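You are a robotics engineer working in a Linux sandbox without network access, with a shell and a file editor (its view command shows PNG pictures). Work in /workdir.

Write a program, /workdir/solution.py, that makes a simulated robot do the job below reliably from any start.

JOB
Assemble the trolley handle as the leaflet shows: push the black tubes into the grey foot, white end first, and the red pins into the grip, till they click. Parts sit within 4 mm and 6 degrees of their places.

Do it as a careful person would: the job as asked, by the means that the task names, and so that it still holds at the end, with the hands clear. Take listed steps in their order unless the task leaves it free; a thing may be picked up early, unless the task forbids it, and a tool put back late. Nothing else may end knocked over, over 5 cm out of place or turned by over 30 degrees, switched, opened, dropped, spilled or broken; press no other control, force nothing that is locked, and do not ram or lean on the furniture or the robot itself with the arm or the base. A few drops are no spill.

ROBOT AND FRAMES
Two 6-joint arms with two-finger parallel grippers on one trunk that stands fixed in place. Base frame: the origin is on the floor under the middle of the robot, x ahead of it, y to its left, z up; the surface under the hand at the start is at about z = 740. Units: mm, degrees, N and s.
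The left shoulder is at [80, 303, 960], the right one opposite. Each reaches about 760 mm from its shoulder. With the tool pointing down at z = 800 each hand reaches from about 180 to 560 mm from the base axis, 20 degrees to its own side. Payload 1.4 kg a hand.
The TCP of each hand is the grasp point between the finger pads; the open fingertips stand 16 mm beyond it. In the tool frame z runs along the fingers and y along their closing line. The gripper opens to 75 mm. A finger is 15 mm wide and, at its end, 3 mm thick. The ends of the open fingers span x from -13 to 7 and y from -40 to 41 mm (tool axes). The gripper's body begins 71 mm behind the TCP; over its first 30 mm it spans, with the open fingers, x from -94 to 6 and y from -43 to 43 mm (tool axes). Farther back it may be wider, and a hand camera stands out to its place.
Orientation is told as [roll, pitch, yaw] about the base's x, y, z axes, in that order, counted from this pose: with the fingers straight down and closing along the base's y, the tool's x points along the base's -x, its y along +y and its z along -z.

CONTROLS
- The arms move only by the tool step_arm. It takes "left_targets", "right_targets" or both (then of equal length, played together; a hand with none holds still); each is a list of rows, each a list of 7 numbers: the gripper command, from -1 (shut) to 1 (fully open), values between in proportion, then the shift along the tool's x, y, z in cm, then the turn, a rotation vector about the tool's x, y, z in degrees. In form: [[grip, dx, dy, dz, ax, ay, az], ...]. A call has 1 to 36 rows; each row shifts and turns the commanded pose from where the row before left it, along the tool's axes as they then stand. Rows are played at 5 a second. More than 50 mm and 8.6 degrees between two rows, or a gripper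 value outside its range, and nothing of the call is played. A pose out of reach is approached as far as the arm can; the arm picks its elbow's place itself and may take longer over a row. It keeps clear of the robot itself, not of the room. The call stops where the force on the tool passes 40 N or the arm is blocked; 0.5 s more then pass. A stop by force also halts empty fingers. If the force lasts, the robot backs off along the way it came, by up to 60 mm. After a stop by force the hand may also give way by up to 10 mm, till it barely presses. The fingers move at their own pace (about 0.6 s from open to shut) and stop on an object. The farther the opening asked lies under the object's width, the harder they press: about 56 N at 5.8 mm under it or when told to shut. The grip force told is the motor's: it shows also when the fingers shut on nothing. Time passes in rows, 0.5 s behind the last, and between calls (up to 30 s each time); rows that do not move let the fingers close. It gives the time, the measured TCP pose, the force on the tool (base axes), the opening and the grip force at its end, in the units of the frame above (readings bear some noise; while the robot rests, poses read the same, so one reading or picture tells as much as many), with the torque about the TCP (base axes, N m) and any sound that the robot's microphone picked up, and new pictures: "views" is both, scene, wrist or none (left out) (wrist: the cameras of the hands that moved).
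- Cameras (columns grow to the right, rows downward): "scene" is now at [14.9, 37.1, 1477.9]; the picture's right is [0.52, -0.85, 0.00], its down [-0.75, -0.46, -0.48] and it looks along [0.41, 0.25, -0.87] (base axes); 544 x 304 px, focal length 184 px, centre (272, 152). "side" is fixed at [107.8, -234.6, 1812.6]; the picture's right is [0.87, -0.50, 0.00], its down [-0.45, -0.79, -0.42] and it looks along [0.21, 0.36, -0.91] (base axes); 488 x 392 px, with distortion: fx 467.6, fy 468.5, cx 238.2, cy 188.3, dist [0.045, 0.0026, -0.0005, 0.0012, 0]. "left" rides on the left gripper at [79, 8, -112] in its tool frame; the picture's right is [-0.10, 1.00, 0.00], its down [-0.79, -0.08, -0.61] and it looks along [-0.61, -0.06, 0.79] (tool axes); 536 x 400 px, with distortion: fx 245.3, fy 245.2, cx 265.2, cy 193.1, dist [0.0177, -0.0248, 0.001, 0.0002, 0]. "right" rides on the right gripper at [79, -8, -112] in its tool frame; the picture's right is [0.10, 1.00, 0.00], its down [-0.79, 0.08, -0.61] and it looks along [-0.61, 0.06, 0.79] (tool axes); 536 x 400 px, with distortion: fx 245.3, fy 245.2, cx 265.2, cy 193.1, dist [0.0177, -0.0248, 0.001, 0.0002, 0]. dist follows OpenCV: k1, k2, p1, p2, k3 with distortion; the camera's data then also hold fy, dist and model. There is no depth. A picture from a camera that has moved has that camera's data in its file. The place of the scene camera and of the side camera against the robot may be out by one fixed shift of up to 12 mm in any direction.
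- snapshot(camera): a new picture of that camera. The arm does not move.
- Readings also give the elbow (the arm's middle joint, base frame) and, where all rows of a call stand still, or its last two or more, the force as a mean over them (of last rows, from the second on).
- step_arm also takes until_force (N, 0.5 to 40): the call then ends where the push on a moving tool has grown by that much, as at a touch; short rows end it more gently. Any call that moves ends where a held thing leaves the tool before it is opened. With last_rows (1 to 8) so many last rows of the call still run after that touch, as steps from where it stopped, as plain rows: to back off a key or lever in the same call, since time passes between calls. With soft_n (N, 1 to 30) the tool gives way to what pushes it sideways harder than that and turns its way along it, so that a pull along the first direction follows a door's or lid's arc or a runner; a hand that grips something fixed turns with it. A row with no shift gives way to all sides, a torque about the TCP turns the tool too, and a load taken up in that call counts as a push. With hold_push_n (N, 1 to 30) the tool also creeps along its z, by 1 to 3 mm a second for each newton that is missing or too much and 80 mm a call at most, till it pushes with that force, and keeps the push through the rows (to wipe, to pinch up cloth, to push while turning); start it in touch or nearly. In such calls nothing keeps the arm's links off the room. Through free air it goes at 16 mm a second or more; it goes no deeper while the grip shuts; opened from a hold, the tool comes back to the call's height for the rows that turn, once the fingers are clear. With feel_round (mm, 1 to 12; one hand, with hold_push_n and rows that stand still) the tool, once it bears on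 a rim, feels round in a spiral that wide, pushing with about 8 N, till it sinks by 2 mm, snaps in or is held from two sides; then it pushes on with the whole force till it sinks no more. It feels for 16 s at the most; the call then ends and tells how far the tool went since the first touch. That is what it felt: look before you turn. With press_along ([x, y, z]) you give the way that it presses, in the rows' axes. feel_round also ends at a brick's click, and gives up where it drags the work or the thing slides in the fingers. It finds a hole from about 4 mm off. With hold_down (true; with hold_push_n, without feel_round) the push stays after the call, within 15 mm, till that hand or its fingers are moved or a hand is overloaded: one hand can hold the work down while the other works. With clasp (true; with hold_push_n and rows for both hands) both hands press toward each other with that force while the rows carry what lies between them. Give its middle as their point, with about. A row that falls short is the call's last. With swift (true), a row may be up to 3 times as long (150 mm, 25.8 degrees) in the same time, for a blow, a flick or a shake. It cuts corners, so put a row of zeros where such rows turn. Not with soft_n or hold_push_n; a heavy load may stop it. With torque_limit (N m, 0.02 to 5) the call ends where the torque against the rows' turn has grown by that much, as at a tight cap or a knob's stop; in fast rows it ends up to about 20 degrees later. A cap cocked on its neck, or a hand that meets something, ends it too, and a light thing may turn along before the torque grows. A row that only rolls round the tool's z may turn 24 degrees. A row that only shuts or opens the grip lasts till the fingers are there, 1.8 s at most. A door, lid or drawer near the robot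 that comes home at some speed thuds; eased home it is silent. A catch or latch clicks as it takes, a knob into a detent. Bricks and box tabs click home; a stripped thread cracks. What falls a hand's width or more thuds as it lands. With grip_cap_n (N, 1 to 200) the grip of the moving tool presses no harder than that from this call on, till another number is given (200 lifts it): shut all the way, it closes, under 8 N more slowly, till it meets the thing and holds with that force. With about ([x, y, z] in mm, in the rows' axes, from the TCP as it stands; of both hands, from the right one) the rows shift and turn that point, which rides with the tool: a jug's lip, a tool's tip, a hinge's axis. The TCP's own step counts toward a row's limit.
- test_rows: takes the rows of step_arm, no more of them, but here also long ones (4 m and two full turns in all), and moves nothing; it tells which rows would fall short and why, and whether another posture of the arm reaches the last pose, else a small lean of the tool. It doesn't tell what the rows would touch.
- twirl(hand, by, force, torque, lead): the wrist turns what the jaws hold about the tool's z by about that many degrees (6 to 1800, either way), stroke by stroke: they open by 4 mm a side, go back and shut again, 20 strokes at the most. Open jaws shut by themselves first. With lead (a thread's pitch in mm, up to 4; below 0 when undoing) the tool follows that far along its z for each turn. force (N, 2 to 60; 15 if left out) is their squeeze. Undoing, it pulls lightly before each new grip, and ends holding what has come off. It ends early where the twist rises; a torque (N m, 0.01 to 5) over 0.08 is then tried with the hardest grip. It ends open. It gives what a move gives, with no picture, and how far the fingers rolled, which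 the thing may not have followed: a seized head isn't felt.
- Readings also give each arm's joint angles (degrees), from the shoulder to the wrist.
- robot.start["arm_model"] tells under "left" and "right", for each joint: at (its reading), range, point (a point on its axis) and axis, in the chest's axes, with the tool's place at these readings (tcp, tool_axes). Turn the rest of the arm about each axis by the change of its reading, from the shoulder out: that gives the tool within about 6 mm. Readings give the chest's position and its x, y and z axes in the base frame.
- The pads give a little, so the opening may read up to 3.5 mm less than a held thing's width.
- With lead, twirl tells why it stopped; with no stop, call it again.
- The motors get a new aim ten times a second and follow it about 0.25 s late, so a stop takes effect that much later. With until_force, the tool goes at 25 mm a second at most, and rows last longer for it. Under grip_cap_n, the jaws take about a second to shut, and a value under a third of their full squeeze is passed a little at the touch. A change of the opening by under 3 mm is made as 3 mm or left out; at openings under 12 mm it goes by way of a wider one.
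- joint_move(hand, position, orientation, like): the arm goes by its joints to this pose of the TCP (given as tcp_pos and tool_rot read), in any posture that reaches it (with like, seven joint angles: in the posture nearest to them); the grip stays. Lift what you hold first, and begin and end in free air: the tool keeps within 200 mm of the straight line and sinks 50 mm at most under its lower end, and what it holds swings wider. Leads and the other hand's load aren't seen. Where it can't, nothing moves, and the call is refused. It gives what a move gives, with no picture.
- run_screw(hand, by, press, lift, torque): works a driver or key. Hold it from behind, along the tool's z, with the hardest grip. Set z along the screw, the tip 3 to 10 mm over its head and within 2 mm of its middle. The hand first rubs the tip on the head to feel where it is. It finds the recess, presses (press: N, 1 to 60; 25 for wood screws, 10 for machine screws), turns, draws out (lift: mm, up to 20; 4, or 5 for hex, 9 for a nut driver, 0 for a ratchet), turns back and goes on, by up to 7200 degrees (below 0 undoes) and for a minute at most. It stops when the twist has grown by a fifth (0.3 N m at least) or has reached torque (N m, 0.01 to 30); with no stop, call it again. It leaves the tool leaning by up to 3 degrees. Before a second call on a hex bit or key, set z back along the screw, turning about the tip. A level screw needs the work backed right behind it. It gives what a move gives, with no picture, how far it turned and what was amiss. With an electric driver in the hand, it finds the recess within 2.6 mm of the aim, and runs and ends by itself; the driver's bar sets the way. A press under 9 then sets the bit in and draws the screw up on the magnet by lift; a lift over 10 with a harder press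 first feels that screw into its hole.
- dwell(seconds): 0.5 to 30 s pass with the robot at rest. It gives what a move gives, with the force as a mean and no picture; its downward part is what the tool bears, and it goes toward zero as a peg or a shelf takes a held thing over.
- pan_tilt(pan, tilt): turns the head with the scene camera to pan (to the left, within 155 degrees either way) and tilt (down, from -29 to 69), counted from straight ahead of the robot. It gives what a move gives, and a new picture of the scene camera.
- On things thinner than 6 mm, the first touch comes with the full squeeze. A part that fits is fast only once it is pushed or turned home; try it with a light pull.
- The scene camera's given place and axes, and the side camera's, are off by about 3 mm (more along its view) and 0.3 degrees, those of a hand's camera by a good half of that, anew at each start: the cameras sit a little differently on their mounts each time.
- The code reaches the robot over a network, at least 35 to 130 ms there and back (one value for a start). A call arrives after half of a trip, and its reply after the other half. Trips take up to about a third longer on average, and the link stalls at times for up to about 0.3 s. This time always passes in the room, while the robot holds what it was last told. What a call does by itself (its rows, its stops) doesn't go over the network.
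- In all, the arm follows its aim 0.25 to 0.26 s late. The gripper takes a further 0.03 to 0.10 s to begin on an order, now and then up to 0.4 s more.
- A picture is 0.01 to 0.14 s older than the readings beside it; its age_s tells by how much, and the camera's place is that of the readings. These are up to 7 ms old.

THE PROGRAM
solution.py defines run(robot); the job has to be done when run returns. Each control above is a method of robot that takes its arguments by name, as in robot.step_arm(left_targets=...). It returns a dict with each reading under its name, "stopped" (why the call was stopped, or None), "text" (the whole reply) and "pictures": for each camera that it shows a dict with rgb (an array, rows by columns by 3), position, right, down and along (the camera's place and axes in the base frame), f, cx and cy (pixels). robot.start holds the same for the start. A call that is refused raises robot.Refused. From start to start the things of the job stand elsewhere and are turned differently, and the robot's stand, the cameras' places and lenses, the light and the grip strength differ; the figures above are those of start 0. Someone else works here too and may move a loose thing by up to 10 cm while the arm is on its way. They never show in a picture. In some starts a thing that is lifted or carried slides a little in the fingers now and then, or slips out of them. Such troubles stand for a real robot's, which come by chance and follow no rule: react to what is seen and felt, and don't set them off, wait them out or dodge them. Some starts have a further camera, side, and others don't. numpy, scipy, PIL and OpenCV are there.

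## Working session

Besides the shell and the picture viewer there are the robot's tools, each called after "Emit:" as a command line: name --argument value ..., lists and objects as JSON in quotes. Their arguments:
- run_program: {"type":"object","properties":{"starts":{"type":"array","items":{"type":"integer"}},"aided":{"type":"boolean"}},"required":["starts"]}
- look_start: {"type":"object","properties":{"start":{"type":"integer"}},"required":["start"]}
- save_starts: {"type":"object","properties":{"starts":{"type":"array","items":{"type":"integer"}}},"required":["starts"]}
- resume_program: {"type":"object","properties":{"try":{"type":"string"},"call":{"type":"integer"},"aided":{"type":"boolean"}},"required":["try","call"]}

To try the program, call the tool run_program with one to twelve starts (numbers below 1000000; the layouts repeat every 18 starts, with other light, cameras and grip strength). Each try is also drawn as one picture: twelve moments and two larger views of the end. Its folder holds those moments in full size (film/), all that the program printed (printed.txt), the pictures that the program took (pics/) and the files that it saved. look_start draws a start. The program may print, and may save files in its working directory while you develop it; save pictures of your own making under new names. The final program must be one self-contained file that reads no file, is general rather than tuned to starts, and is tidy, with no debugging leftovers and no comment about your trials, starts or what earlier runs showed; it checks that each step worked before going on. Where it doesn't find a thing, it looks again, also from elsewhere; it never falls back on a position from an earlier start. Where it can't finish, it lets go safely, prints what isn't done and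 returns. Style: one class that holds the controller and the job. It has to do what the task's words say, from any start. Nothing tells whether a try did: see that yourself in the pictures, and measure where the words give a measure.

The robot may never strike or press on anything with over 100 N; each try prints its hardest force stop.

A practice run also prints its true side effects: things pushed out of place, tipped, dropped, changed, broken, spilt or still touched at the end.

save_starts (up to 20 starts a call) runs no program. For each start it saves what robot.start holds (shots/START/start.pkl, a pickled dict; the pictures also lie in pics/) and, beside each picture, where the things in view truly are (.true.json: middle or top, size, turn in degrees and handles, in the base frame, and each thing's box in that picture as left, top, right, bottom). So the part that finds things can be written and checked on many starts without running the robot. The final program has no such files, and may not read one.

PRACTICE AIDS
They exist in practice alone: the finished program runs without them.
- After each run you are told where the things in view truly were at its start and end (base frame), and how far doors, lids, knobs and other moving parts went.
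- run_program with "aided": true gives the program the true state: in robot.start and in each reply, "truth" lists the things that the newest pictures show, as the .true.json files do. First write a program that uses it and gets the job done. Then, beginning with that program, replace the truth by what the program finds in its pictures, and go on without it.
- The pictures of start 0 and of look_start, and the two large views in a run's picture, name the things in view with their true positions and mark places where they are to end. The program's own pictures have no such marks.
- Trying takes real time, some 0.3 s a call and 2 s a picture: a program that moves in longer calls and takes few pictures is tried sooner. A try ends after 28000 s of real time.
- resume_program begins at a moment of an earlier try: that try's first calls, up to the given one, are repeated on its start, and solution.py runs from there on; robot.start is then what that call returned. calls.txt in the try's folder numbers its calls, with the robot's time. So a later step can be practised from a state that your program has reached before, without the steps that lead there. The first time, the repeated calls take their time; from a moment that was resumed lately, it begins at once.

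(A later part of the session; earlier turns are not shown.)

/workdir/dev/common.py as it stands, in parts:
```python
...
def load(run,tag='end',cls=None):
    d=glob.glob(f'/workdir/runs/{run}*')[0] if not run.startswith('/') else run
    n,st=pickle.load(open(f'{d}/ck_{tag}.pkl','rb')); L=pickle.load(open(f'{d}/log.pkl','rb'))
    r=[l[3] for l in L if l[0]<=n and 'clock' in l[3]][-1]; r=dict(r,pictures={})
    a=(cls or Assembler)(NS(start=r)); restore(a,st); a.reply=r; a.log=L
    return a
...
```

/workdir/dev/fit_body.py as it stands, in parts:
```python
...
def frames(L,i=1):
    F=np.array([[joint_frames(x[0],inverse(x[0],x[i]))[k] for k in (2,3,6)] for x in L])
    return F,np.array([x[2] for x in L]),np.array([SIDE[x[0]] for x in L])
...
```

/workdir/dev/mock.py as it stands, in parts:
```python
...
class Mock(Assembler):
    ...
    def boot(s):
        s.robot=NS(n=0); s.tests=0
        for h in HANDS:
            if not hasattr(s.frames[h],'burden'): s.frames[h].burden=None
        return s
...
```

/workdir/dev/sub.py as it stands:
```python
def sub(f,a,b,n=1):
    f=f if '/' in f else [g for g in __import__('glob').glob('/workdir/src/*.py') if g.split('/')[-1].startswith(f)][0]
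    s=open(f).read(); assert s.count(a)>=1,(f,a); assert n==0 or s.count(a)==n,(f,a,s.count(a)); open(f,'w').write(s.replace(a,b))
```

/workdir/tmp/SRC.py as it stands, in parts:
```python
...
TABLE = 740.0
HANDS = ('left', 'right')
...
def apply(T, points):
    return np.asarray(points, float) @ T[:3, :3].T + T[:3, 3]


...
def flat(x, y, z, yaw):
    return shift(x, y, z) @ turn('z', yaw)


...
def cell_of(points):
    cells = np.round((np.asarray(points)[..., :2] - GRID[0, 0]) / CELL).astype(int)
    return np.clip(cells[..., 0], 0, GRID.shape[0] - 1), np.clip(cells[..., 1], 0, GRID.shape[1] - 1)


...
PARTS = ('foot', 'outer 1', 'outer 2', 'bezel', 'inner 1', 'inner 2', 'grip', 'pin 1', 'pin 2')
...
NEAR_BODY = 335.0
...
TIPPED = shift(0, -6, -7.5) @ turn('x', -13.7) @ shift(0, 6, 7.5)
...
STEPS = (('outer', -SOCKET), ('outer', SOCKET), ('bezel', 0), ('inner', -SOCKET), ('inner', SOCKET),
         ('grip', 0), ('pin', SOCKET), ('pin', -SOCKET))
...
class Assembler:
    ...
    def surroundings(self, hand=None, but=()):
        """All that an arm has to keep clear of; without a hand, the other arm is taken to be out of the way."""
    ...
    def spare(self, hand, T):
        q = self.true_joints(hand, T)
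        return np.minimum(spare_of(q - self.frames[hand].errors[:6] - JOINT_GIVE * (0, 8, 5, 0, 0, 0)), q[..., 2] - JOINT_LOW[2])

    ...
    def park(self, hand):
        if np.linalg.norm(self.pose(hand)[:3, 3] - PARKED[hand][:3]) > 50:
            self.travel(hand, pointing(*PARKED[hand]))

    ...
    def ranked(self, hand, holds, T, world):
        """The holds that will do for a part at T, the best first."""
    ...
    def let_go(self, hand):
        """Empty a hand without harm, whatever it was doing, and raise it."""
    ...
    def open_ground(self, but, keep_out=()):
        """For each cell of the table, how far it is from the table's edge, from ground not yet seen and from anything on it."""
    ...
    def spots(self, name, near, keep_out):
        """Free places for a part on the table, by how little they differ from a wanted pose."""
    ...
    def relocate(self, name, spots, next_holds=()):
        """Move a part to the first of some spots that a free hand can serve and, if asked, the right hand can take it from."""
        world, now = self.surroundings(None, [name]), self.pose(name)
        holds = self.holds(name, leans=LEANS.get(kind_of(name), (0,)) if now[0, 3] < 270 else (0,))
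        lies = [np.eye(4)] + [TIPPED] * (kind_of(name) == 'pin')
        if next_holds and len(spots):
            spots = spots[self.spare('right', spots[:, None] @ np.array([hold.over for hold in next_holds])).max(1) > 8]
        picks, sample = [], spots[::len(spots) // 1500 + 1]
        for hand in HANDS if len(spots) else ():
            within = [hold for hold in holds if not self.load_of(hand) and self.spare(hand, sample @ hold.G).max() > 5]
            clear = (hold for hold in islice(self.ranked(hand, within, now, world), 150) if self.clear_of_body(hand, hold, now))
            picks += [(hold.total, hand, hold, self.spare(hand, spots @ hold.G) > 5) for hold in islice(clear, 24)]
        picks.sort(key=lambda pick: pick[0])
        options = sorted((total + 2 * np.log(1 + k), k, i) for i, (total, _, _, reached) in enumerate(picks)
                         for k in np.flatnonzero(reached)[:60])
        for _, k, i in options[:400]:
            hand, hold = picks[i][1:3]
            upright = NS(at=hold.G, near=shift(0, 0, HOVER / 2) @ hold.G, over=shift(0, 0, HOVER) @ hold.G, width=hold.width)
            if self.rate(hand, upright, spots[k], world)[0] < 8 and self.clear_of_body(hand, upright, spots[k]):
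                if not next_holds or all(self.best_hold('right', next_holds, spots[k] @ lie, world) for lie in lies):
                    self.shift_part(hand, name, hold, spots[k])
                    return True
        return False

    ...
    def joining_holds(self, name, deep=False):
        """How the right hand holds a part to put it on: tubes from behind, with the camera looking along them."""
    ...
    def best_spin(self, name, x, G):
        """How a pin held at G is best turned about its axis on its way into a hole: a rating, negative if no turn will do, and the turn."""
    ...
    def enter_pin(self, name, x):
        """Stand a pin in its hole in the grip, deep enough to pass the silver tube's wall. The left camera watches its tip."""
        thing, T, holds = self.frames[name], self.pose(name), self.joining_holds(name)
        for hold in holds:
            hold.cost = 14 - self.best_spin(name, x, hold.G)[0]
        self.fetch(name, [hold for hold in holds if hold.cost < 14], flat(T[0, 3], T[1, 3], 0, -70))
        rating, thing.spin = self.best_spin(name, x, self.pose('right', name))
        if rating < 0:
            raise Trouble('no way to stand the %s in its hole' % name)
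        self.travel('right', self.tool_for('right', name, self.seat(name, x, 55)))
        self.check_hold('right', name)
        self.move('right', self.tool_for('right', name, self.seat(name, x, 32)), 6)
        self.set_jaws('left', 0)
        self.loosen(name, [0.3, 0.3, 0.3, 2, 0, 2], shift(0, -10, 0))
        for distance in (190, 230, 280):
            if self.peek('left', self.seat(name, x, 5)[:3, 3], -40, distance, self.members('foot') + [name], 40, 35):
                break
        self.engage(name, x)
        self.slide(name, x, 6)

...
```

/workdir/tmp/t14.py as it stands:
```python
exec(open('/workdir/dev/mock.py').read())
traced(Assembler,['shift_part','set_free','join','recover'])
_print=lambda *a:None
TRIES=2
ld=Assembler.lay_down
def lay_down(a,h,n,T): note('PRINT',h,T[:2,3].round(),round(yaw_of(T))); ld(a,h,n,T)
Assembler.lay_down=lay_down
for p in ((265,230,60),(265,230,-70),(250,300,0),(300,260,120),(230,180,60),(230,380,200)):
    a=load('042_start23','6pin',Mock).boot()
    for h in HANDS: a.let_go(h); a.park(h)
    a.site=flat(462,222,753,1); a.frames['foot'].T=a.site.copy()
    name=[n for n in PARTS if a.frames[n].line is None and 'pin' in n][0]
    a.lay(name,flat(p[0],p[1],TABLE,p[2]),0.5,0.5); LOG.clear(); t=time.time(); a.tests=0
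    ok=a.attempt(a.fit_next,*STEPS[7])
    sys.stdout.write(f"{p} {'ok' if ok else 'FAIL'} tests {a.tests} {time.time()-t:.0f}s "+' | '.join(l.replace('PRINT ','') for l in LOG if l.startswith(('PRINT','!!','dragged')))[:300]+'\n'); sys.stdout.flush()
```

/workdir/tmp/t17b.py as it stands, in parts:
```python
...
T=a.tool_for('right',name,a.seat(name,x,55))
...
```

```bash
cd /workdir && sed -n 1,343p src/h_job.py
```

```text
    # ---- where to build

    def lane(self, kind, x, site):
        """The ground that a part covers on its way to its seat, with room for the fingers."""
        (y, depth), (_, half, back, front) = SEATS[kind], np.abs(np.array(self.shapes[kind].boxes)).max(0)
        return apply(site, block((x - half - 22, x + half + 22), (y - depth - back - 45, y + front), (-13, 13)))

    def joining_holds(self, name, deep=False):
        """How the right hand holds a part to put it on: tubes from behind, with the camera looking along them."""
        kind = kind_of(name)
        if kind in ('bezel', 'grip'):
            return self.holds(name, [place for place in PLACES[kind] if abs(place[0]) < 20], (0, 15, -15), (0,))
        if kind == 'pin':
            return self.holds(name, PLACES[kind][:1], (48,), (0,)) + self.holds(name, PLACES[kind][:1], (-35,), (180,))
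        ys = (-90, -70, -45) if kind == 'outer' else (-118,) if deep else (15, -15, 45, -45)
        tilts = (20, 30, 10, 38) if deep and kind == 'inner' else (38, 30, 20, 10)
        holds = self.holds(name, [(0, y, 90, PLACES[kind][0][3]) for y in ys], tilts, (0,))
        for number, hold in enumerate(holds):
            hold.cost = 2 * (number // 4) + number % 4
        return holds

    def stations(self):
        """Where the hands have to go during the assembly: for each step the hand, and the poses that would do in the foot's frame."""
        steps = [('left', [pointing(x, 3, 7)]) for x in (-30, 30)]
        for kind, x in STEPS:
            name, (y, depth) = next(name for name in PARTS if kind_of(name) == kind), SEATS[kind]
            if kind == 'pin':
                G = self.joining_holds(name)[-1].G
                steps.append(('right', [shift(0, SEATS['grip'][0], 0) @ pin_seat(x, 35, spin) @ G for spin in range(0, 360, 15)]))
                continue
            for gap, deep in ((0, True), (depth + 25, False)):
                steps.append(('right', [shift(x, y - gap, 30) @ hold.G for hold in self.joining_holds(name, deep)[:3]]))
            if kind == 'outer':
                steps.append(('right', [shift(x, y, 15) @ G for G in self.pressing_holds(name)]))
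        return [(hand, np.array(poses)) for hand, poses in steps]

    def choose_site(self):
        """The place for the foot from which both hands reach all that is to come, with little to clear away."""
        sites = np.array([flat(x, y, TABLE + 13, yaw)
                          for x in range(300, 561, 15) for y in range(-45, 391, 15) for yaw in range(-45, 46, 5)])
        stations = [(hand, poses, self.spare(hand, sites[:, None] @ poses)) for hand, poses in self.stations()]
        spare = np.min([spares.max(1) for _, _, spares in stations], 0)
        points = np.array([(x, y, 0, 1) for x in range(-95, 96, 19) for y in range(-515, 46, 14)]).T
        cells = cell_of(np.swapaxes(sites @ points, 1, 2))
        room = self.open_ground(PARTS)[cells].min(1)
        cost = np.maximum(25 - spare, 0) / 4 + np.maximum(35 - room, 0) / 8 + np.maximum(370 - sites[:, 0, 3], 0) / 25
        cost += np.maximum(320 - (sites @ (-SOCKET, -245, 0, 1))[:, 0], 0) / 8
        cost += np.maximum(10 - room, 0) + np.maximum(8 - spare, 0) + 100 * ((spare < 4) | (room < 2))
        for name in PARTS[1:]:
            cost += grown(footprint(self.frames[name].shape, self.pose(name), np.zeros_like(self.table)), 6)[cells].max(1)
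        world = self.surroundings(None, PARTS)
        for margin, k in product((12, 2), np.argsort(cost)[:(cost < 100).sum()]):
            if all(any(self.room(hand, T, 40, world) > margin for T in sites[k] @ poses[spares[k] > 4])
                   for hand, poses, spares in stations):
                return sites[k]
        raise Trouble('no room to build the handle')

    def lying_in(self, area):
        body = faces_of([area])
        return [name for name in PARTS[1:]
                if self.loose(name) and distance_to(body, apply(self.pose(name), self.frames[name].shape.skin)).min() < 0]

    def put_aside(self, name, area):
        """Move a part out of an area and out of the whole working zone. Tells whether there was a way."""
        T = self.pose(name)
        near = flat(T[0, 3], T[1, 3], 0, yaw_of(self.site) if kind_of(name) != 'pin' else -45)
        spots = self.spots(name, near, [area, apply(self.site, block((-110, 110), (-530, 60), (-13, 13)))])
        soon = self.joining_holds(name) if kind_of(name) in ('inner', 'grip', 'pin') else ()
        return bool(soon) and self.relocate(name, spots, soon) or self.relocate(name, spots)

    def set_free(self, name):
        """Improve the lie of a part that no hand can take: drag it, or take its nearest neighbour away. Tells whether there was a way."""
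        points = apply(self.pose(name), self.frames[name].shape.skin)
        area = block(*zip(points.min(0) - 120, points.max(0) + 120))
        others = sorted(set(self.lying_in(area)) - {name},
                        key=lambda other: distance_to(self.frames[other].shape.bulk, apply(inv(self.pose(other)), points)).min())
        return self.drag(name) or any(self.put_aside(other, area) for other in others)

    def make_room(self, area, but=None):
        for name in self.lying_in(area):
            if name != but and not self.put_aside(name, area):
                self.set_free(name)
                raise Trouble('cannot move the %s out of the way' % name)

    def place_foot(self):
        self.site = self.choose_site()
        self.make_room(apply(self.site, block((-110, 110), (-45, 60), (-13, 13))))
        if not self.relocate('foot', self.site[None]):
            self.set_free('foot')
            raise Trouble('cannot bring the foot to its place')

    def strayed(self):
        """Whether the foot is far off its site, or just far enough to put a seat out of the right hand's reach."""
        T, points = self.pose('foot'), [(0, 0, 0), (0, -150, 0)]
        drift = np.linalg.norm(apply(T, points) - apply(self.site, points), axis=1).max()
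        return drift > 30 or drift > 10 and any(self.spare(hand, T @ poses).max() < 4 for hand, poses in self.stations() if hand == 'right')

    def bring_back(self):
        """Return the work to its site after someone has moved it: the bare foot is carried, a longer piece is slid."""
        if self.loose('foot'):
            return self.place_foot()
        points = np.vstack([apply(self.pose(name, 'foot'), self.frames[name].shape.skin) for name in self.members('foot')])
        points = np.vstack([points, apply(inv(self.site) @ self.pose('foot'), points)])
        self.make_room(apply(self.site, block(*zip(points.min(0) - 10, points.max(0) + 10))))
        self.park('right')
        self.grasp('left', 'foot', self.holds('foot', PLACES['foot'][:3], (0, 12, -12), (0,)))
        self.move('left', self.tool_for('left', 'foot', shift(0, 0, 1) @ self.site), 4)
        self.release('left')
        self.look('left', self.members('foot'))

    def fetch(self, name, holds, staging):
        """Get a part into the right hand, by way of a place on the table where it cannot be taken as it lies."""
        keep_out = [apply(self.site, block((-85, 85), (-330, 20), (-13, 13)))] * (kind_of(name) == 'pin')
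        for tries in range(5):
            if self.best_hold('right', holds, self.pose(name), self.surroundings(None, [name])):
                self.park('left')
                self.grasp('right', name, holds)
                self.lift('right', name)
                return
            keep_out += [apply(self.pose(name), block((-15, 15), (-15, 15), [0]))] * (tries > 1)
            spots = self.spots(name, staging, keep_out)
            if not (self.relocate(name, spots, holds) or self.relocate(name, spots) or self.set_free(name)):
                break
        self.frames[name].missed = self.reply['clock']
        raise Trouble('cannot get the %s into the right hand' % name)

    # ---- pushing parts together

    def seat(self, name, x, gap=0.0):
        """Where a part is to end on the line at x, or a gap short of that."""
        if kind_of(name) == 'pin':
            return self.pose('grip') @ pin_seat(x, gap, self.frames[name].spin)
        return self.pose('foot') @ shift(x, SEATS[kind_of(name)][0] - gap, 0)

    def nose(self, name):
        """The point, in a part's frame, that enters first."""
        return np.array([0, np.array(self.frames[name].shape.boxes)[:, 3].max(), 0])

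    def offset(self, name, x):
        """Where a part's nose is against its seat: across, how far it has still to go, and up."""
        return (apply(inv(self.seat(name, x)) @ self.pose(name), self.nose(name)) - self.nose(name)) * (1, -1, 1)

    def brace(self, force):
        """The wrench with which the left hand holds the foot down."""
        anchor = self.frames['left'].anchor
        return wrench(anchor, anchor[:3, 3] + 3 * self.pose('foot')[:3, 1], (0, 0, -force))

    def steady(self, x):
        """Take hold of the foot with the left hand, near the line of the push, and press it level to the table."""
        if self.holder('foot') != 'left':
            holds = self.holds('foot', [(x * share, 2.85, 0, 34.3) for share in (0.46, 0.3, 0)], (0, 12, -12), (0,))
            self.grasp('left', 'foot', [NS(**{**vars(hold), 'cost': abs(hold.G[0, 3] - x) / 5 + hold.cost}) for hold in holds])
            if self.strayed():
                raise Trouble('the foot has left its site')
            T = self.pose('foot')
            anchor = self.frames['left'].anchor = self.tool_for('left', 'foot', flat(T[0, 3], T[1, 3], TABLE + 13, yaw_of(T)))
            self.follow({'left': [anchor] * 7}, {'left': np.outer([0.2, 0.4, 0.6, 0.8, 1, 1, 1], self.brace(HOLD_DOWN))})
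            self.loosen('foot', [0.3, 0.3, 1, 0.6, 0.6, 0.2])
            self.rest_on_table('foot')

    def watch(self, name):
        """Look at the work with the cameras of the hands that are on it."""
        if not self.gripped('right'):
            raise Trouble('the %s slipped out' % name)
        hands = HANDS[::-1]
        self.step({hand: [[self.grip[hand]] + [0.0] * 6] for hand in hands}, views='wrist')
        self.loosen('foot', [0.2, 0.2, 0.2, 0.1, 0.1, 0.1])
        self.rest_on_table('foot')
        for slack in (0.1 if kind_of(name) == 'pin' else 0.4, 3, 7):
            self.slacken(name, slack, slack)
            for hand in hands:
                self.study(hand, self.members('foot') + [name])
            if self.frames[name].missed < self.reply['clock'] or self.frames[name].seen == self.reply['clock']:
                break

    def aim(self, name, x, gap, aside):
        """Bring the part in the right hand in line with its seat, but for a small offset across and up."""
        for _ in range(4):
            self.watch(name)
            goal = self.seat(name, x, gap) @ shift(aside[0], 0, aside[1])
            corners = self.nose(name) + block((-SOCKET, SOCKET) if x == 0 else [0], [0], [0])
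            error = np.linalg.norm((apply(inv(goal) @ self.pose(name), corners) - corners) * (1, 0.3, 1), axis=1).max()
            if error < 0.9:
                break
            T = self.tool_for('right', name, goal)
            self.move('right', T, 4)
            self.settle('right', T, apply(self.pose(name, 'right'), self.nose(name)), 0.8)
        if min(error, np.linalg.norm(self.offset(name, x)[::2] - aside)) > 4.5:
            raise Trouble('the %s does not come into line' % name)

    def press(self, T, line, stroke, force, skew=(0, 0)):
        """Lead the right hand on from T along the y of a line; its push rises and eases off, and the left hand bears against it."""
        point, way, push = line[:3, 3], line[:3, 1], line[:3, :3] @ (skew[0], 1, skew[1])
        rise = np.linspace(0, 1, int(np.clip(max(abs(stroke), force) / 3, 4, 22)) + 1)[1:]
        forces = force * np.r_[rise, 1, 1, 1, np.linspace(1, 0, 2 + int(force / 4))[1:]]
        ways = {'right': [shift(*way * stroke * min((k + 1) / len(rise), 1)) @ T for k in range(len(forces))]}
        pushes = {'right': [wrench(T, point, force * push) for T, force in zip(ways['right'], forces)]}
        if self.holder('foot') == 'left':
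            anchor = self.frames['left'].anchor
            ways['left'] = [anchor] * len(forces)
            pushes['left'] = [wrench(anchor, point, -0.6 * force * way) + self.brace(HOLD_DOWN + 0.4 * force) for force in forces]
        self.follow(ways, pushes)

    def shove(self, name, x, gap, force, aside=(0, 0)):
        """Lead the held part along its line to a gap from its seat. Gives how far it went."""
        start = self.offset(name, x)[1]
        line = self.seat(name, x, start) @ shift(aside[0], 0, aside[1])
        self.press(self.tool_for('right', name, line), line, start - gap, force)
        self.slacken(name, *((0.1, 0.5) if kind_of(name) == 'pin' else (0.3, 1.2)))
        return start - self.offset(name, x)[1]

    def engage(self, name, x):
        """Find the mouth with the part's nose and enter it.

        A tube is aimed high, since the soft wrist dips it at a touch; the bezel and the grip glide in on the table.
        """
        depth, high = SEATS[kind_of(name)][1], dict(outer=1.5, inner=0.8, pin=0).get(kind_of(name), 3)
        firm, least = (4, 5.5) if kind_of(name) == 'pin' else (0.8, 8.5)
        for across, up in ((0, 0), (0, 0), (0, 1.5), (1.5, 0), (-1.5, 0), (0, -1.5), (1.5, 1.5), (-1.5, 1.5), (1.5, -1.5), (-1.5, -1.5)):
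            self.aim(name, x, depth + 4, (across, high + up * (x != 0)))
            for way_in, force in ((3, 0), (8, 0.3), (14, firm)):
                height = up - 2 if x == 0 else (up + high) * (force == 0)
                self.shove(name, x, depth - way_in, force, (across, height))
                if self.offset(name, x)[1] > depth - way_in + 5.5:
                    break
            self.watch(name)
            offset = self.offset(name, x)
            if offset[1] < depth - least and np.abs(offset[::2]).max() < 3:
                self.frames[name].line, self.frames['right'].burden, self.snapped = x, None, False
                return
            self.shove(name, x, depth + 6, 0)
        raise Trouble('the %s does not find its way in' % name)

    def slide(self, name, x, goal):
        """Push an entered part on to about a gap from its seat, no harder than it takes."""
        force = 1.5
        while self.offset(name, x)[1] > goal + 5:
            if force > 17:
                raise Trouble('the %s sticks' % name)
            step = min(self.offset(name, x)[1] - goal, 45)
            if self.shove(name, x, self.offset(name, x)[1] - step, force) < step / 2:
                force += 3
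                self.watch(name)

    def push_home(self, name, x):
        """Press a part that has no latch till it goes no farther."""
        for force in (4, 7, 9, 11):
            if self.shove(name, x, min(self.offset(name, x)[1] - 2, 0), force) < 1 and force > 4:
                break

    def pressing_holds(self, name):
        """Where the shut fingertips go to press: into a black tube's open end, or onto a pin's head."""
        if kind_of(name) == 'pin':
            return [shift(0, -15.5, 0) @ turn('y', spin) @ turn('x', -90) @ turn('y', -tilt) @ shift(-5 * (tilt > 0), 0, -16)
                    for tilt in (0, 12, 22, 32) for spin in range(0, 360, 30)]
        return [pointing(0, -110, 0, 90 + swing, tilt) @ turn('z', roll) @ shift(0, 0, -16)
                for tilt in (55, 50, 45) for swing, roll in ((0, 90), (-12, 85), (-24, 80))]

    def snap_home(self, name, x):
        """Press a black tube or a pin from behind till it snaps in: harder each time, and against any drift of the fingertips."""
        thing, world = self.frames[name], self.surroundings('right', [name])
        ways = [(min(self.spare('right', self.pose(name) @ G), 20) - number / 10, G) for number, G in enumerate(self.pressing_holds(name))
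                if self.room('right', self.seat(name, x) @ G, 0, world) > 4]
        self.set_jaws('right', 0)
        for spare, G in sorted(ways, key=lambda way: -way[0])[:9]:
            behind = shift(0, 0, 12) @ self.pose(name) @ shift(0, -25, 0) @ G
            route = spare > 2 and self.way_to('right', behind)
            if route:
                break
        else:
            self.make_room(apply(self.seat(name, x), block((-50, 130), (-260, -115), (-13, 13))))
            raise Trouble('no way to press the %s' % name)
        self.travel('right', behind, route)
        skew = np.array([0, -0.07 * (kind_of(name) == 'outer')])
        for force in np.add((18, 23, 27, 31) if kind_of(name) == 'outer' else (13, 18, 24, 30), thing.stiff):
            for gap in (14, 11, 0):
                if self.look('right', self.members(name)).clock == thing.missed:
                    raise Trouble('the %s is not where it was' % name)
                T = self.pose(name) @ shift(0, -gap, 0) @ G
                self.move('right', T, 5)
                if gap:
                    self.settle('right', T, (0, 0, 16))
            line = shift(*apply(T, (0, 0, 16)) - self.seat(name, x)[:3, 3]) @ self.seat(name, x)
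            try:
                self.press(T, line, max(self.offset(name, x)[1], 2), force, skew)
            finally:
                if self.snapped:
                    self.mount(name, self.seat(name, x), [0.2, 0.3, 0.2, 0.1, 0.1, 0.1])
                    thing.home = True
            skew -= np.clip(apply(inv(line) @ self.pose('right'), (0, 0, 16))[::2] / 80, -0.08, 0.08)
            self.move('right', self.pose(name) @ shift(0, -16, 0) @ G, 5)
            if self.snapped:
                return self.move('right', shift(0, 0, 30) @ self.pose('right'))
            self.loosen(name, [0, 2, 0, 0, 0, 0])
        thing.stiff = min(thing.stiff + 2.5, 5)
        raise Trouble('the %s does not snap in' % name)

    def review(self, name):
        """Look how far an entered part is from its seat, on its worse side. One that is not on its line counts as loose again."""
        thing = self.frames[name]
        for yaw, doubt in ((45, 3), (0, 8), (80, 15)):
            self.loosen(name, [0, doubt, 0, 0, 0, doubt / 4 * (thing.line == 0)])
            rear = apply(self.pose(name), (0, np.array(thing.shape.boxes)[:, 2].min() + 15, 0))
            view = self.peek('right', rear, yaw, 190, self.members(name))
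            if view and thing.seen == view.clock:
                return self.offset(name, thing.line)[1] + SOCKET * abs(self.pose(name, 'foot')[1, 0]) * (thing.line == 0)
        self.attach(name, None)
        thing.line, thing.home, thing.dropped, thing.missed = None, False, True, self.reply['clock']
        raise Trouble('the %s is not on its line' % name)

    def reaching(self, name, x, start, end, deep=False):
        """The holds with which the right hand can lead a part from one gap to another, at a cost where they barely can."""
        way = np.array([shift(0, 0, up) @ self.seat(name, x, gap) for gap, up in ((start, HOVER * (not deep)), (end, 0), (end, HOVER))])
        holds = self.joining_holds(name, deep)
        for hold in holds:
            hold.spare = self.spare('right', way @ hold.G)
            hold.cost += max(20 - hold.spare.min(), 0) / 2
        return [hold for hold in holds if hold.spare[:2].min() > 3]

    def enter(self, name, x):
        """Bring a tube, the bezel or the grip, and start it on its way."""
        kind, (y, depth) = kind_of(name), SEATS[kind_of(name)]
        self.make_room(self.lane(kind, x, self.pose('foot')), name)
        self.fetch(name, self.reaching(name, x, depth + 20, depth - 30), self.seat(name, x, depth + 30))
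        self.travel('right', self.tool_for('right', name, shift(0, 0, 25) @ self.seat(name, x, depth + (55 if kind == 'outer' else 20))))
        self.check_hold('right', name)
        self.steady(x)
        self.move('right', self.tool_for('right', name, shift(0, 0, 4) @ self.seat(name, x, depth + 15)))
        self.engage(name, x)
        self.slide(name, x, self.frames['right'].hold.G[1, 3] + y - SEATS['bezel'][0] + 60 if kind == 'inner' else 2)

    def best_spin(self, name, x, G):
        """How a pin held at G is best turned about its axis on its way into a hole: a rating, negative if no turn will do, and the turn."""
        world, ways = self.surroundings(None, [name]), [(-1, 0)]
        for spin in range(0, 360, 10):
            tools = self.pose('grip') @ np.array([pin_seat(x, gap, spin) for gap in (8, 30, 55)]) @ G
            spare = self.spare('right', tools).min()
            if spare > 3:
                room = min(self.room('right', T, 13, world) for T in tools)
                ways.append((min(spare, 30) / 5 + min(room, 8) - 100 * (room < 2), spin))
        return max(ways)
```

```bash
cd /workdir && sed -n 390,600p src/h_job.py; cat src/i_run.py; cat dev/endcheck.py; cat tmp/e047.py | head -30; nproc
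```

```text
            raise Trouble('the %s is not home' % name)

    # ---- the job

    def attempt(self, step, *args):
        """Do a step; after trouble, free the hands, find what has moved, and try again. Tells whether it came off."""
        self.failed_grasps = []
        for _ in range(TRIES):
            try:
                if self.troubled:
                    self.recover()
                step(*args)
                return True
            except Exception as why:
                print('Trouble: %s' % why)
                self.troubled = True
        return False

    def recover(self):
        for hand in reversed(HANDS):
            self.let_go(hand)
            if self.frames[hand].adrift:
                self.set_command(hand)
        self.search(self.doubtful(PARTS))
        self.troubled = False

    def fit_next(self, kind, x):
        """Fill a place with the part that is already on its way there, or else with the nearest of its kind."""
        if self.strayed():
            self.bring_back()
        names = [name for name in PARTS if kind_of(name) == kind and self.frames[name].line in (None, x)]
        name = min(names, key=lambda name: (self.frames[name].line is None, np.linalg.norm((self.pose(name) - self.seat(name, x))[:2, 3])))
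        self.join(name, x)
        self.frames[name].home = True

    def inspect(self):
        """See that the parts fitted last have not undone the others."""
        for name in ('bezel', 'grip', 'pin 1', 'pin 2'):
            self.snapped = False
            self.join(name, self.frames[name].line)

    def clear_hands(self):
        for hand in reversed(HANDS):
            self.let_go(hand)
            self.park(hand)

    def assemble(self):
        steps = [('finding the parts', self.survey), ('placing the foot', self.place_foot)]
        steps += [('fitting the %s at %d mm' % step, self.fit_next, *step) for step in STEPS]
        steps += [('checking the handle', self.inspect)]
        while steps and self.attempt(*steps[0][1:]):
            steps.pop(0)
        undone = [step[0] for step in steps] + ['parking the hands'] * (not self.attempt(self.clear_hands))
        print('Not done: %s.' % ', '.join(undone) if undone else 'The handle is assembled.')
"""judge(parts): parts = list of (kind, x, y, z, yaw). Distances of each part from its place, relative to the foot."""
import numpy as np
NOM=dict(foot=[(0,0,753)],bezel=[(0,-218.1,753)],grip=[(0,-283.7,753)],outer=[(-65,-107.2,753),(65,-107.2,753)],inner=[(-65,-137.2,753),(65,-137.2,753)],pin=[(-65,-257.7,759),(65,-257.7,759)])
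def judge(parts):
    f=next(p for p in parts if p[0]=='foot'); o=[p for p in parts if p[0] in('outer','bezel')]
    m=np.mean([p[1:3] for p in o],0)-f[1:3]; yaw=np.degrees(np.arctan2(m[0],-m[1]))
    c,s=np.cos(np.radians(yaw)),np.sin(np.radians(yaw)); out=[]; worst=0; wy=abs(f[4]-yaw)
    for k,x,y,z,w in parts:
        d=np.array([c*(x-f[1])+s*(y-f[2]),-s*(x-f[1])+c*(y-f[2]),z]); e=min((d-n for n in NOM[k]),key=np.linalg.norm)
        dy=0 if k=='pin' else abs((w+90*(k=='grip')-f[4]+(90 if k=='inner' else 180))%(180 if k=='inner' else 360)-(90 if k=='inner' else 180))
        worst=max(worst,np.linalg.norm(e)); wy=max(wy,dy)
        if k!='foot': out.append(f'{k[:2]} {e[0]:+.0f},{e[1]:+.1f},{e[2]:+.0f}')
    return f"n{len(parts)} worst {worst:.1f} mm {wy:.0f} deg | "+' '.join(sorted(out))
import sys; sys.path.insert(0,'/workdir/dev')
from endcheck import *
K=['foot','bezel','inner','inner','grip','outer','outer','pin','pin']
D={
200:"462 266 753 -3;452 47 753 -3;391 131 753 -3;521 126 753 -2;450 -17 753 -93;392 162 753 -3;522 156 753 -3;516 5 759 0;386 11 760 0",
201:"480 227 753 -5;462 9 753 -5;404 96 753 -5;533 85 753 -5;456 -55 753 -95;536 114 753 -5;406 126 753 -5;393 -24 759 0;523 -35 760 0",
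202:"420 278 753 6;442 59 753 6;369 135 753 6;499 147 753 6;449 -5 753 -84;366 165 753 6;495 177 753 6;381 14 759 0;511 27 759 0",
203:"462 222 753 1;464 3 753 1;529 86 753 0;399 84 753 0;465 -61 753 -89;528 116 753 1;398 114 753 1;530 -35 760 0;400 -36 760 0",
204:"483 209 753 0;481 -9 753 0;417 71 753 -1;547 71 753 0;481 -75 753 -90;417 102 753 0;547 101 753 0;546 -49 760 0;416 -49 760 0",
205:"421 322 753 -9;387 106 753 -9;464 177 753 -9;336 197 753 -9;377 43 753 -99;469 206 753 -9;340 226 753 -9;445 58 759 0;316 78 759 0",
206:"454 278 753 2;462 59 753 2;394 139 753 2;524 143 753 2;464 -5 753 -88;393 169 753 2;522 173 753 2;399 19 760 0;529 22 759 0",
207:"468 264 753 -5;450 46 753 -5;392 133 753 -5;521 122 753 -5;444 -18 753 -95;394 162 753 -5;524 152 753 -5;511 2 759 0;381 13 759 0",
208:"383 334 753 6;405 117 753 6;332 191 753 6;462 204 753 6;412 52 753 -84;458 234 753 6;329 221 753 6;474 84 759 0;344 71 760 0",
209:"441 280 753 2;448 63 753 2;380 141 753 2;510 144 753 2;449 -3 753 -89;379 171 753 2;509 175 753 2;384 20 760 0;514 24 760 0",
210:"451 274 753 -7;425 56 753 -7;370 145 753 -7;499 130 753 -7;418 -7 753 -97;373 175 753 -7;502 160 753 -7;356 26 759 0;485 10 760 0",
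211:"430 301 753 1;433 82 753 1;367 163 753 1;496 165 753 1;434 18 753 -89;366 193 753 1;496 195 753 1;368 43 759 0;498 45 759 0"}
for s,t in D.items(): print(s,judge([(k,*map(float,p.split())) for k,p in zip(K,t.split(';'))]))
2
```

```bash
cd /workdir && md5sum solution.py && diff -r src tmp/src_047 && echo same; cat final.sh; cat dev/sub.py; sed -n 1,80p dev/mock.py
```

```text
cf5118f6b2b1eee747d84d69750becc5  solution.py
same
#!/bin/sh
cd /workdir && { cat src/*.py; printf '\n\ndef run(robot):\n    Assembler(robot).assemble()\n'; } > solution.py && python3 -c "
ns={}; exec(compile(open('solution.py').read(),'solution.py','exec'),ns); ns['run']; print('ok')"
def sub(f,a,b,n=1):
    f=f if '/' in f else [g for g in __import__('glob').glob('/workdir/src/*.py') if g.split('/')[-1].startswith(f)][0]
    s=open(f).read(); assert s.count(a)>=1,(f,a); assert n==0 or s.count(a)==n,(f,a,s.count(a)); open(f,'w').write(s.replace(a,b))
exec(open('/workdir/dev/common.py').read())
CAPX=pickle.load(open('/workdir/tmp/caps.pkl','rb'))
def body_clear(hand,T,w):
    F=joint_frames(hand,inverse(hand,T)); x=CAPX; out=[]
    for j,k,f in ((0,2,0),(1,3,0),(2,6,0),(3,6,1),(3,6,-1),(5,6,0),(6,6,0)):
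        v=x[4+7*j:11+7*j]; p=(v[:3]+np.linspace(0,1,7)[:,None]*(v[3:6]-v[:3]))*(1,f or SIDE[hand],1)+(0,f*w/2,0)
        p=apply(F[k],p); d=np.maximum(np.array([-300,-x[1],x[2]])-p,p-x[[0,1,3]])
        out.append((np.linalg.norm(np.maximum(d,0),axis=-1)+np.minimum(d.max(-1),0)).min()-v[6])
    return min(out)
class Mock(Assembler):
    """kinematic stand-in: commands are reached at once, everything is seen."""
    def boot(s):
        s.robot=NS(n=0); s.tests=0
        for h in HANDS:
            if not hasattr(s.frames[h],'burden'): s.frames[h].burden=None
        return s
    def follow(s,ways,pushes=None):
        s.robot.n+=1
        for h,p in ways.items():
            arm=s.frames[h]; sp=s.spare(h,np.array(p)).min()
            if sp<-3: note('!! spare',h,sp.round(1))
            c=min(body_clear(h,forward(h,q),arm.width) for q in s.commands(h,p)[0])
            if c<-3: note('!! body',h,c.round(1))
            arm.q=arm.aim=s.joints_for(h,p[-1],np.zeros(6))[0]; arm.load=own_weight(h,joint_frames(h,arm.q)); arm.errors[12:]=0; s.pose_arm(h); s.command[h]=forward(h,arm.q)
            arm.width=(s.grip[h]+1)*37.5 if s.grip[h]>-1 else arm.width
    def settle(s,*a,**k): pass
    def set_jaws(s,h,w):
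        s.grip[h]=w/37.5-1; s.frames[h].width=w if w>0 else getattr(s,'next_width',0); s.next_width=0
    def close_on(s,h,n,hold):
        s.next_width=hold.width; super().close_on(h,n,hold)
    def look(s,h,first=()):
        s.robot.n+=1; s.reply['clock']+=1
        for n in s.known(): s.frames[n].seen=s.reply['clock']
        return NS(clock=s.reply['clock'])
    def note_mat(s,v): pass
    def watch(s,n): pass
    def search(s,names):
        for n in names: s.frames[n].seen=s.reply['clock']+1
    def press(s,T,line,stroke,force,skew=(0,0)):
        super().press(T,line,stroke,force,skew); s.snapped=force>12
    def push_home(s,n,x): s.shove(n,x,0,4)
    def drag(s,n):
        T=s.pose(n); ok=super().drag(n)
        if ok: s.frames[n].T=shift(*s.pose(n)[:3,3]-T[:3,3])@s.frames[n].T; note('dragged',n,T[:3,3],s.pose(n)[:3,3])
        return ok
    def allowed(s,h,poses):
        s.tests+=1; w=s.frames[h].width
        return all(body_clear(h,forward(h,q),w)>-3 for q in s.commands(h,poses)[0]) and s.spare(h,np.array(poses)).min()>-5
```

```bash
cd /workdir && timeout 550 python3 tmp/t14.py
```

```text
(265, 230, 60) ok tests 40 3s left [321. 224.] -40
(265, 230, -70) ok tests 1233 40s left [265. 230.] -70 | left [265. 230.] -70 | left [239. 300.] -70 | left [329. 200.] -40
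(250, 300, 0) ok tests 7 1s 
(300, 260, 120) ok tests 28 2s left [309. 237.] -40
(230, 180, 60) ok tests 1039 35s left [239. 157.] -70 | left [253. 189.] -70 | left [256. 110.] -70 | left [318. 159.] -40
(230, 380, 200) ok tests 2453 75s left [239. 357.] -70 | left [239. 357.] -70 | left [236. 436.] -70 | left [309. 382.] -70 | left [288. 295.] -70 | Trouble: cannot get the pin 2 into the right hand | left [287. 295.] -70 | left [287. 295.] -70 | left [313. 224.] -40
```

```bash
cd /workdir && python3 - <<'E'
exec(open('dev/sub.py').read())
sub('h_',"flat(T[0, 3], T[1, 3], 0, -70))","flat(max(T[0, 3], 340), min(T[1, 3], 0), 0, -70))")
E
cat dev/common.py | head -20; timeout 550 python3 tmp/t14.py
```

```text
import pickle,glob,time,sys,os
os.environ['OMP_NUM_THREADS']='1'
SRC=''.join(open(f).read() for f in sorted(glob.glob('/workdir/src/*.py')))+open('/workdir/dev/harness.py').read()
open('/workdir/tmp/SRC.py','w').write(SRC)
exec(compile(SRC,'/workdir/tmp/SRC.py','exec'))
def truth_parts(truth):
    out=[]
    for t in truth:
        k=KIND.get(t['name'])
        if k:
            T=flat(t['centre'][0],t['centre'][1],t['centre'][2],t['yaw']+dict(grip=90,block=90,pin=90).get(k,0))
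            if k=='grip': T=T@shift(0,1.5,0)
            out.append((k,T))
    return out
def survey_log(s): return pickle.load(open(glob.glob(f'/workdir/runs/00[89]_start{s}/log.pkl')[0],'rb'))
def all_truth(L):
    d={}
    for l in L:
        for t in l.get('truth',[]): d[(t['name'],round(t['centre'][0]/8),round(t['centre'][1]/8))]=t
    return truth_parts(d.values())
(265, 230, 60) ok tests 384 14s left [334. -56.] -55 | left [334. -56.] -55 | left [331.  23.] -40
(265, 230, -70) ok tests 424 14s left [334. -56.] -55 | left [334. -56.] -55 | left [331.  23.] -40
(250, 300, 0) ok tests 7 1s 
(300, 260, 120) ok tests 393 13s left [334. -56.] -55 | left [334. -56.] -55 | left [331.  23.] -40
(230, 180, 60) ok tests 374 14s left [334. -56.] -55 | left [334. -56.] -55 | left [331.  23.] -40
(230, 380, 200) ok tests 414 14s left [334. -56.] -55 | left [334. -56.] -55 | left [331.  23.] -40
```

```bash
cd /workdir && cat > tmp/t15.py <<'E'
exec(open('/workdir/dev/mock.py').read())
_print=lambda *a:None
a=load('042_start23','6pin',Mock).boot()
for h in HANDS: a.let_go(h); a.park(h)
a.site=flat(462,222,753,1); a.frames['foot'].T=a.site.copy(); a.failed_grasps=[]
name=[n for n in PARTS if a.frames[n].line is None and 'pin' in n][0]
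x=STEPS[7][1]
holds=a.joining_holds(name)
for hold in holds: hold.cost=14-a.best_spin(name,x,hold.G)[0]
sys.stdout.write(str([h.cost for h in holds])+f' x {x} NEAR_BODY {NEAR_BODY}\n')
holds=[h for h in holds if h.cost<14]
world=a.surroundings(None,[name]); rest=a.frames[name].shape.rest
ground=a.open_ground([name])
for yaw in (-100,-70,-40,-10):
    sys.stdout.write(f'yaw {yaw}\n')
    for X in range(560,239,-40):
        row=''
        for Y in range(400,-451,-25):
            T=flat(X,Y,TABLE+rest,yaw)
            if ground[cell_of(apply(T,a.frames[name].shape.skin))].min()<16: row+=' .'; continue
            pre=a.spare('right',T@np.array([h.over for h in holds])).max()>8
            sp=[max(a.spare('right',T@lie@np.array([h.at,h.near,h.over])).min() for h in holds)>2 for lie in (np.eye(4),TIPPED)]
            ok=[bool(next(a.ranked('right',holds,T@lie,world),None)) for lie in (np.eye(4),TIPPED)]
            row+=' '+('-' if not pre else 'O' if all(ok) else 's' if not all(sp) else 'r')
        sys.stdout.write(f'{X} {row}\n')
E
timeout 550 python3 tmp/t15.py; grep -n "TIPPED" src/*.py
```

```text
[np.float64(3.869227817858853), np.float64(4.126953125)] x -65.0 NEAR_BODY 335.0
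yaw -100
560  - - - - - - . . . . . . . . . . . . . . . r r O O O O O O O O O O O O
520  - - - - - - . . . . . . . . . . . . . . . r O O O O O O O O O O O O O
480  - - - - - - . . . - - s s O O . . . . . . r O O O O O r r r O O O O O
440  - - - - - - . . . . . . . . . . . . . . . . O O O O O r r r O O O O O
400  - - - - - - . . . . . . . . . . . . . . . . O O O O O r r r O O O O O
360  - - - - - - . . . . . . . . . . . . . . . O O O O O . . - - - - - O O
320  - - - - - - - - - r r r r r r r r r r r r r r r r - . . . - - - - - -
280  - - - - - - - - - r r r r r r r r r r r r r r r - - . . . - - - - - -
240  - - - - - - - - - r r r r r r r r r r r r r r r - - . . . - - - - - -
yaw -70
560  - - - - - - . . . . . . . . . . . . . . . r O O O O O O O O O O O O r
520  - - - - - - . . . . . . . . . . . . . . . O O O O O O O O O O O O O r
480  - - - - - - . . . s s O O O r . . . . . . O O O r r r O O O O O O O r
440  - - - - - - . . . . . . . . . . . . . . . O O r r r r O O O O O O O r
400  - - - - - - . . . . . . . . . . . . . . . O O r r r r O O O O O O O r
360  - - - - - - . . . . . . . . . . . . . . . O O O - - . . . O O O O O r
320  - - - - - s s r r r r r r r r r r r r r r r - - - . . . . - - r r O r
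280  - - - - - s s r r r r r r r r r r r r r r - - - - . . . . - - - r O r
240  - - - - - s r r r r r r r r r r r r r r - - - - - . . . . - - - - r r
yaw -40
560  - - - - - . . . . . . . . . . . . . . . . r O O O O O O O O O r r r r
520  - - - - - . . . . . . . . . . . . . . . . . O O O O O O O O O r r r r
480  - - - - - . . . . s r r r r r . . . . . . . O O O O O O O O O r r r r
440  - - - - - . . . . . . . . . . . . . . . . . r r O O O O O O O r r r r
400  - - - - - s . . . . . . . . . . . . . . . . r r O O O O O O O r r r r
360  - - - - s s . . . . . . . . . . . . . . . r r r O O r r O O O r r r r
320  - - - s s s O O O O O O O O O O O O O O O r - - - . . . . O O r r r r
280  - - - s s r r r r r r r r r r r r r r - - - - - - . . . . r O r r r r
240  - - - s s r r r r r r r r r r r r r - - - - - - - . . . . r r r r r r
yaw -10
560  - - - - - - . . . . . . . . . . . . . . . r O O O O O O O O - - - - -
520  - - - - - . . . . . . . . . . . . . . . . . O O O O O O O O r r - - -
480  - - - - - . . . . s s O r r r . . . . . . . O O O O O O O O r r r - -
440  - - - - - . . . . r r r r r r . . . . . . . O O O O O O O O r r r r -
400  - - - - - s . . . . . . . . . . . . . . . . O O O O O O O O r r r r r
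360  - - - - s s . . . O O O O O O . . O O O r r O O O O O O O r r r r r r
320  - - - s s s O O O O O O O O O O O O O O r r O O O . . . . . r r r r r
280  - - s s s O O O O O O O O O O O O O O O r r O O O . . . . . r r r r r
240  - - s s s O O O O O O O O O O O O O O O - - - - O . . . . . r r r r r
src/d_state.py:34:TIPPED = shift(0, -6, -7.5) @ turn('x', -13.7) @ shift(0, 6, 7.5)
src/g_plan.py:312:        lies = [np.eye(4)] + [TIPPED] * (kind_of(name) == 'pin')
```

```bash
cd /workdir && cp tmp/src_047/*.py src/ && sed -n 1,25p src/a_geo.py && python3 - <<'E'
exec(open('dev/sub.py').read())
sub('g_',"""        options = sorted((total + 2 * np.log(1 + k), k, i) for i, (total, _, _, reached) in enumerate(picks)
                         for k in np.flatnonzero(reached)[:60])
        for _, k, i in options[:400]:
""","""        handy = lru_cache(None)(lambda k: all(any(self.ranked('right', next_holds, spots[k] @ lie, world)) for lie in lies))
        options = sorted((total + 2 * np.log(1 + k), k, i) for i, (total, _, _, reached) in enumerate(picks)
                         for k in np.flatnonzero(reached)[:400 if next_holds else 60])
        for _, k, i in islice((option for option in options if not next_holds or handy(option[1])), 400):
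""")
E
grep -n "lru_cache\|^from\|^import" src/*.py
```

```text
"""Two-handed assembly of the trolley handle.

Lengths are in mm, angles in degrees, forces in N. Poses are 4 x 4 transforms; a twist is a shift and a rotation vector.
"""
from bisect import insort
from itertools import islice, product, takewhile
from types import SimpleNamespace as NS

import cv2
import numpy as np
from scipy.optimize import linprog
from scipy.spatial import ConvexHull
from scipy.spatial.transform import Rotation

TABLE = 740.0
HANDS = ('left', 'right')
SIDE = {'left': 1.0, 'right': -1.0}
OTHER = {'left': 'right', 'right': 'left'}
DOWN = np.diag([-1.0, 1.0, -1.0, 1.0])


# ---------------------------------------------------------------- geometry

def shift(x=0.0, y=0.0, z=0.0):
    T = np.eye(4)
src/a_geo.py:5:from bisect import insort
src/a_geo.py:6:from itertools import islice, product, takewhile
src/a_geo.py:7:from types import SimpleNamespace as NS
src/a_geo.py:9:import cv2
src/a_geo.py:10:import numpy as np
src/a_geo.py:11:from scipy.optimize import linprog
src/a_geo.py:12:from scipy.spatial import ConvexHull
src/a_geo.py:13:from scipy.spatial.transform import Rotation
src/g_plan.py:321:        handy = lru_cache(None)(lambda k: all(any(self.ranked('right', next_holds, spots[k] @ lie, world)) for lie in lies))
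```

```bash
cd /workdir && sed -i 's/^from itertools import islice, product, takewhile$/from functools import lru_cache\nfrom itertools import islice, product, takewhile/' src/a_geo.py && timeout 550 python3 tmp/t14.py
```

```text
(265, 230, 60) ok tests 22 2s left [321. 224.] -40
(265, 230, -70) ok tests 26 3s left [312. 247.] -40
(250, 300, 0) ok tests 7 1s 
(300, 260, 120) ok tests 25 2s left [309. 237.] -40
(230, 180, 60) ok tests 28 3s left [309. 182.] -40
(230, 380, 200) ok tests 65 6s left [305. 248.] -40 | left [305. 248.] -40 | left [307. 169.] -40
```

```bash
cd /workdir && (timeout 570 python3 dev/stress.py pin 0 80 > tmp/st_pin.txt 2>&1 &) ; sleep 2; timeout 560 python3 dev/stress.py part 0 80 > tmp/st_part.txt 2>&1; for f in tmp/st_pin.txt tmp/st_part.txt; do echo $f $(wc -l < $f) ok $(grep -c ' ok ' $f); grep -v ' ok moves [01] ' $f | cut -c1-260; done
```

```text
tmp/st_pin.txt 70 ok 67
34 start125 pin 1 at [ 565. -239.] 54 FAIL moves 0 tests 0 1s Trouble: cannot get the pin 1 into the right hand | Trouble: cannot get the pin 1 into the right hand | Trouble: cannot get the pin 1 into the right hand
60 start154 pin 2 at [ 202. -402.] 177 ok moves 2 tests 18 2s 
62 start53 pin 2 at [ 546. -432.] -103 FAIL moves 0 tests 0 2s Trouble: cannot get the pin 2 into the right hand | Trouble: cannot get the pin 2 into the right hand | Trouble: cannot get the pin 2 into the right hand
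68 start180 pin 1 at [555. 136.] 45 FAIL moves 0 tests 0 2s Trouble: cannot get the pin 1 into the right hand | Trouble: cannot get the pin 1 into the right hand | Trouble: cannot get the pin 1 into the right hand
tmp/st_part.txt 80 ok 80
8 start186 outer 2 at [471. 376.] -3 ok moves 2 tests 10 1s 
12 start182 outer 2 at [523. 445.] -21 ok moves 2 tests 10 2s 
18 start191 bezel at [485. 345.] -28 ok moves 2 tests 10 1s 
26 start191 bezel at [506. 477.] 3 ok moves 2 tests 10 1s 
33 start191 bezel at [412. 375.] -20 ok moves 2 tests 10 1s 
54 start28 outer 1 at [427. 368.] 9 ok moves 2 tests 12 3s 
63 start53 inner 2 at [ 461. -435.] 14 ok moves 2 tests 27 2s 
71 start192 outer 2 at [476. 597.] -58 ok moves 2 tests 10 2s 
73 start189 bezel at [449. 510.] 23 ok moves 2 tests 10 2s 
76 start181 inner 2 at [ 621. -366.] -29 ok moves 2 tests 9 2s 
```

```bash
cd /workdir && pgrep -af stress.py; wc -l tmp/st_pin.txt; rm -rf tmp/src_new && cp -r src tmp/src_new && mkdir -p tmp/old && sed "s#/workdir/src/\*.py#/workdir/tmp/src_047/*.py#; s#tmp/SRC.py#tmp/old/SRC.py#g" dev/common.py > tmp/old/common.py && sed "s#/workdir/dev/common.py#/workdir/tmp/old/common.py#" dev/mock.py > tmp/old/mock.py && sed "s#/workdir/dev/mock.py#/workdir/tmp/old/mock.py#" dev/stress.py > tmp/old/stress.py && for s in 34 62 68; do echo old; timeout 150 python3 tmp/old/stress.py pin $s 1 | cut -c1-250; echo new; timeout 150 python3 dev/stress.py pin $s 1 | cut -c1-250; done; diff -r tmp/src_047 src
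```

```text
80 tmp/st_pin.txt
old
34 start125 pin 1 at [ 565. -239.] 54 FAIL moves 0 tests 0 1s Trouble: cannot get the pin 1 into the right hand | Trouble: cannot get the pin 1 into the right hand | Trouble: cannot get the pin 1 into the right hand
new
34 start125 pin 1 at [ 565. -239.] 54 FAIL moves 0 tests 0 1s Trouble: cannot get the pin 1 into the right hand | Trouble: cannot get the pin 1 into the right hand | Trouble: cannot get the pin 1 into the right hand
old
62 start53 pin 2 at [ 546. -432.] -103 FAIL moves 0 tests 0 2s Trouble: cannot get the pin 2 into the right hand | Trouble: cannot get the pin 2 into the right hand | Trouble: cannot get the pin 2 into the right hand
new
62 start53 pin 2 at [ 546. -432.] -103 FAIL moves 0 tests 0 2s Trouble: cannot get the pin 2 into the right hand | Trouble: cannot get the pin 2 into the right hand | Trouble: cannot get the pin 2 into the right hand
old
68 start180 pin 1 at [555. 136.] 45 FAIL moves 0 tests 0 2s Trouble: cannot get the pin 1 into the right hand | Trouble: cannot get the pin 1 into the right hand | Trouble: cannot get the pin 1 into the right hand
new
68 start180 pin 1 at [555. 136.] 45 FAIL moves 0 tests 0 2s Trouble: cannot get the pin 1 into the right hand | Trouble: cannot get the pin 1 into the right hand | Trouble: cannot get the pin 1 into the right hand
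diff -r tmp/src_047/a_geo.py src/a_geo.py
5a6
> from functools import lru_cache
diff -r tmp/src_047/g_plan.py src/g_plan.py
320a321
>         handy = lru_cache(None)(lambda k: all(any(self.ranked('right', next_holds, spots[k] @ lie, world)) for lie in lies))
322,323c323,324
<                          for k in np.flatnonzero(reached)[:60])
<         for _, k, i in options[:400]:
---
>                          for k in np.flatnonzero(reached)[:400 if next_holds else 60])
>         for _, k, i in islice((option for option in options if not next_holds or handy(option[1])), 400):
```

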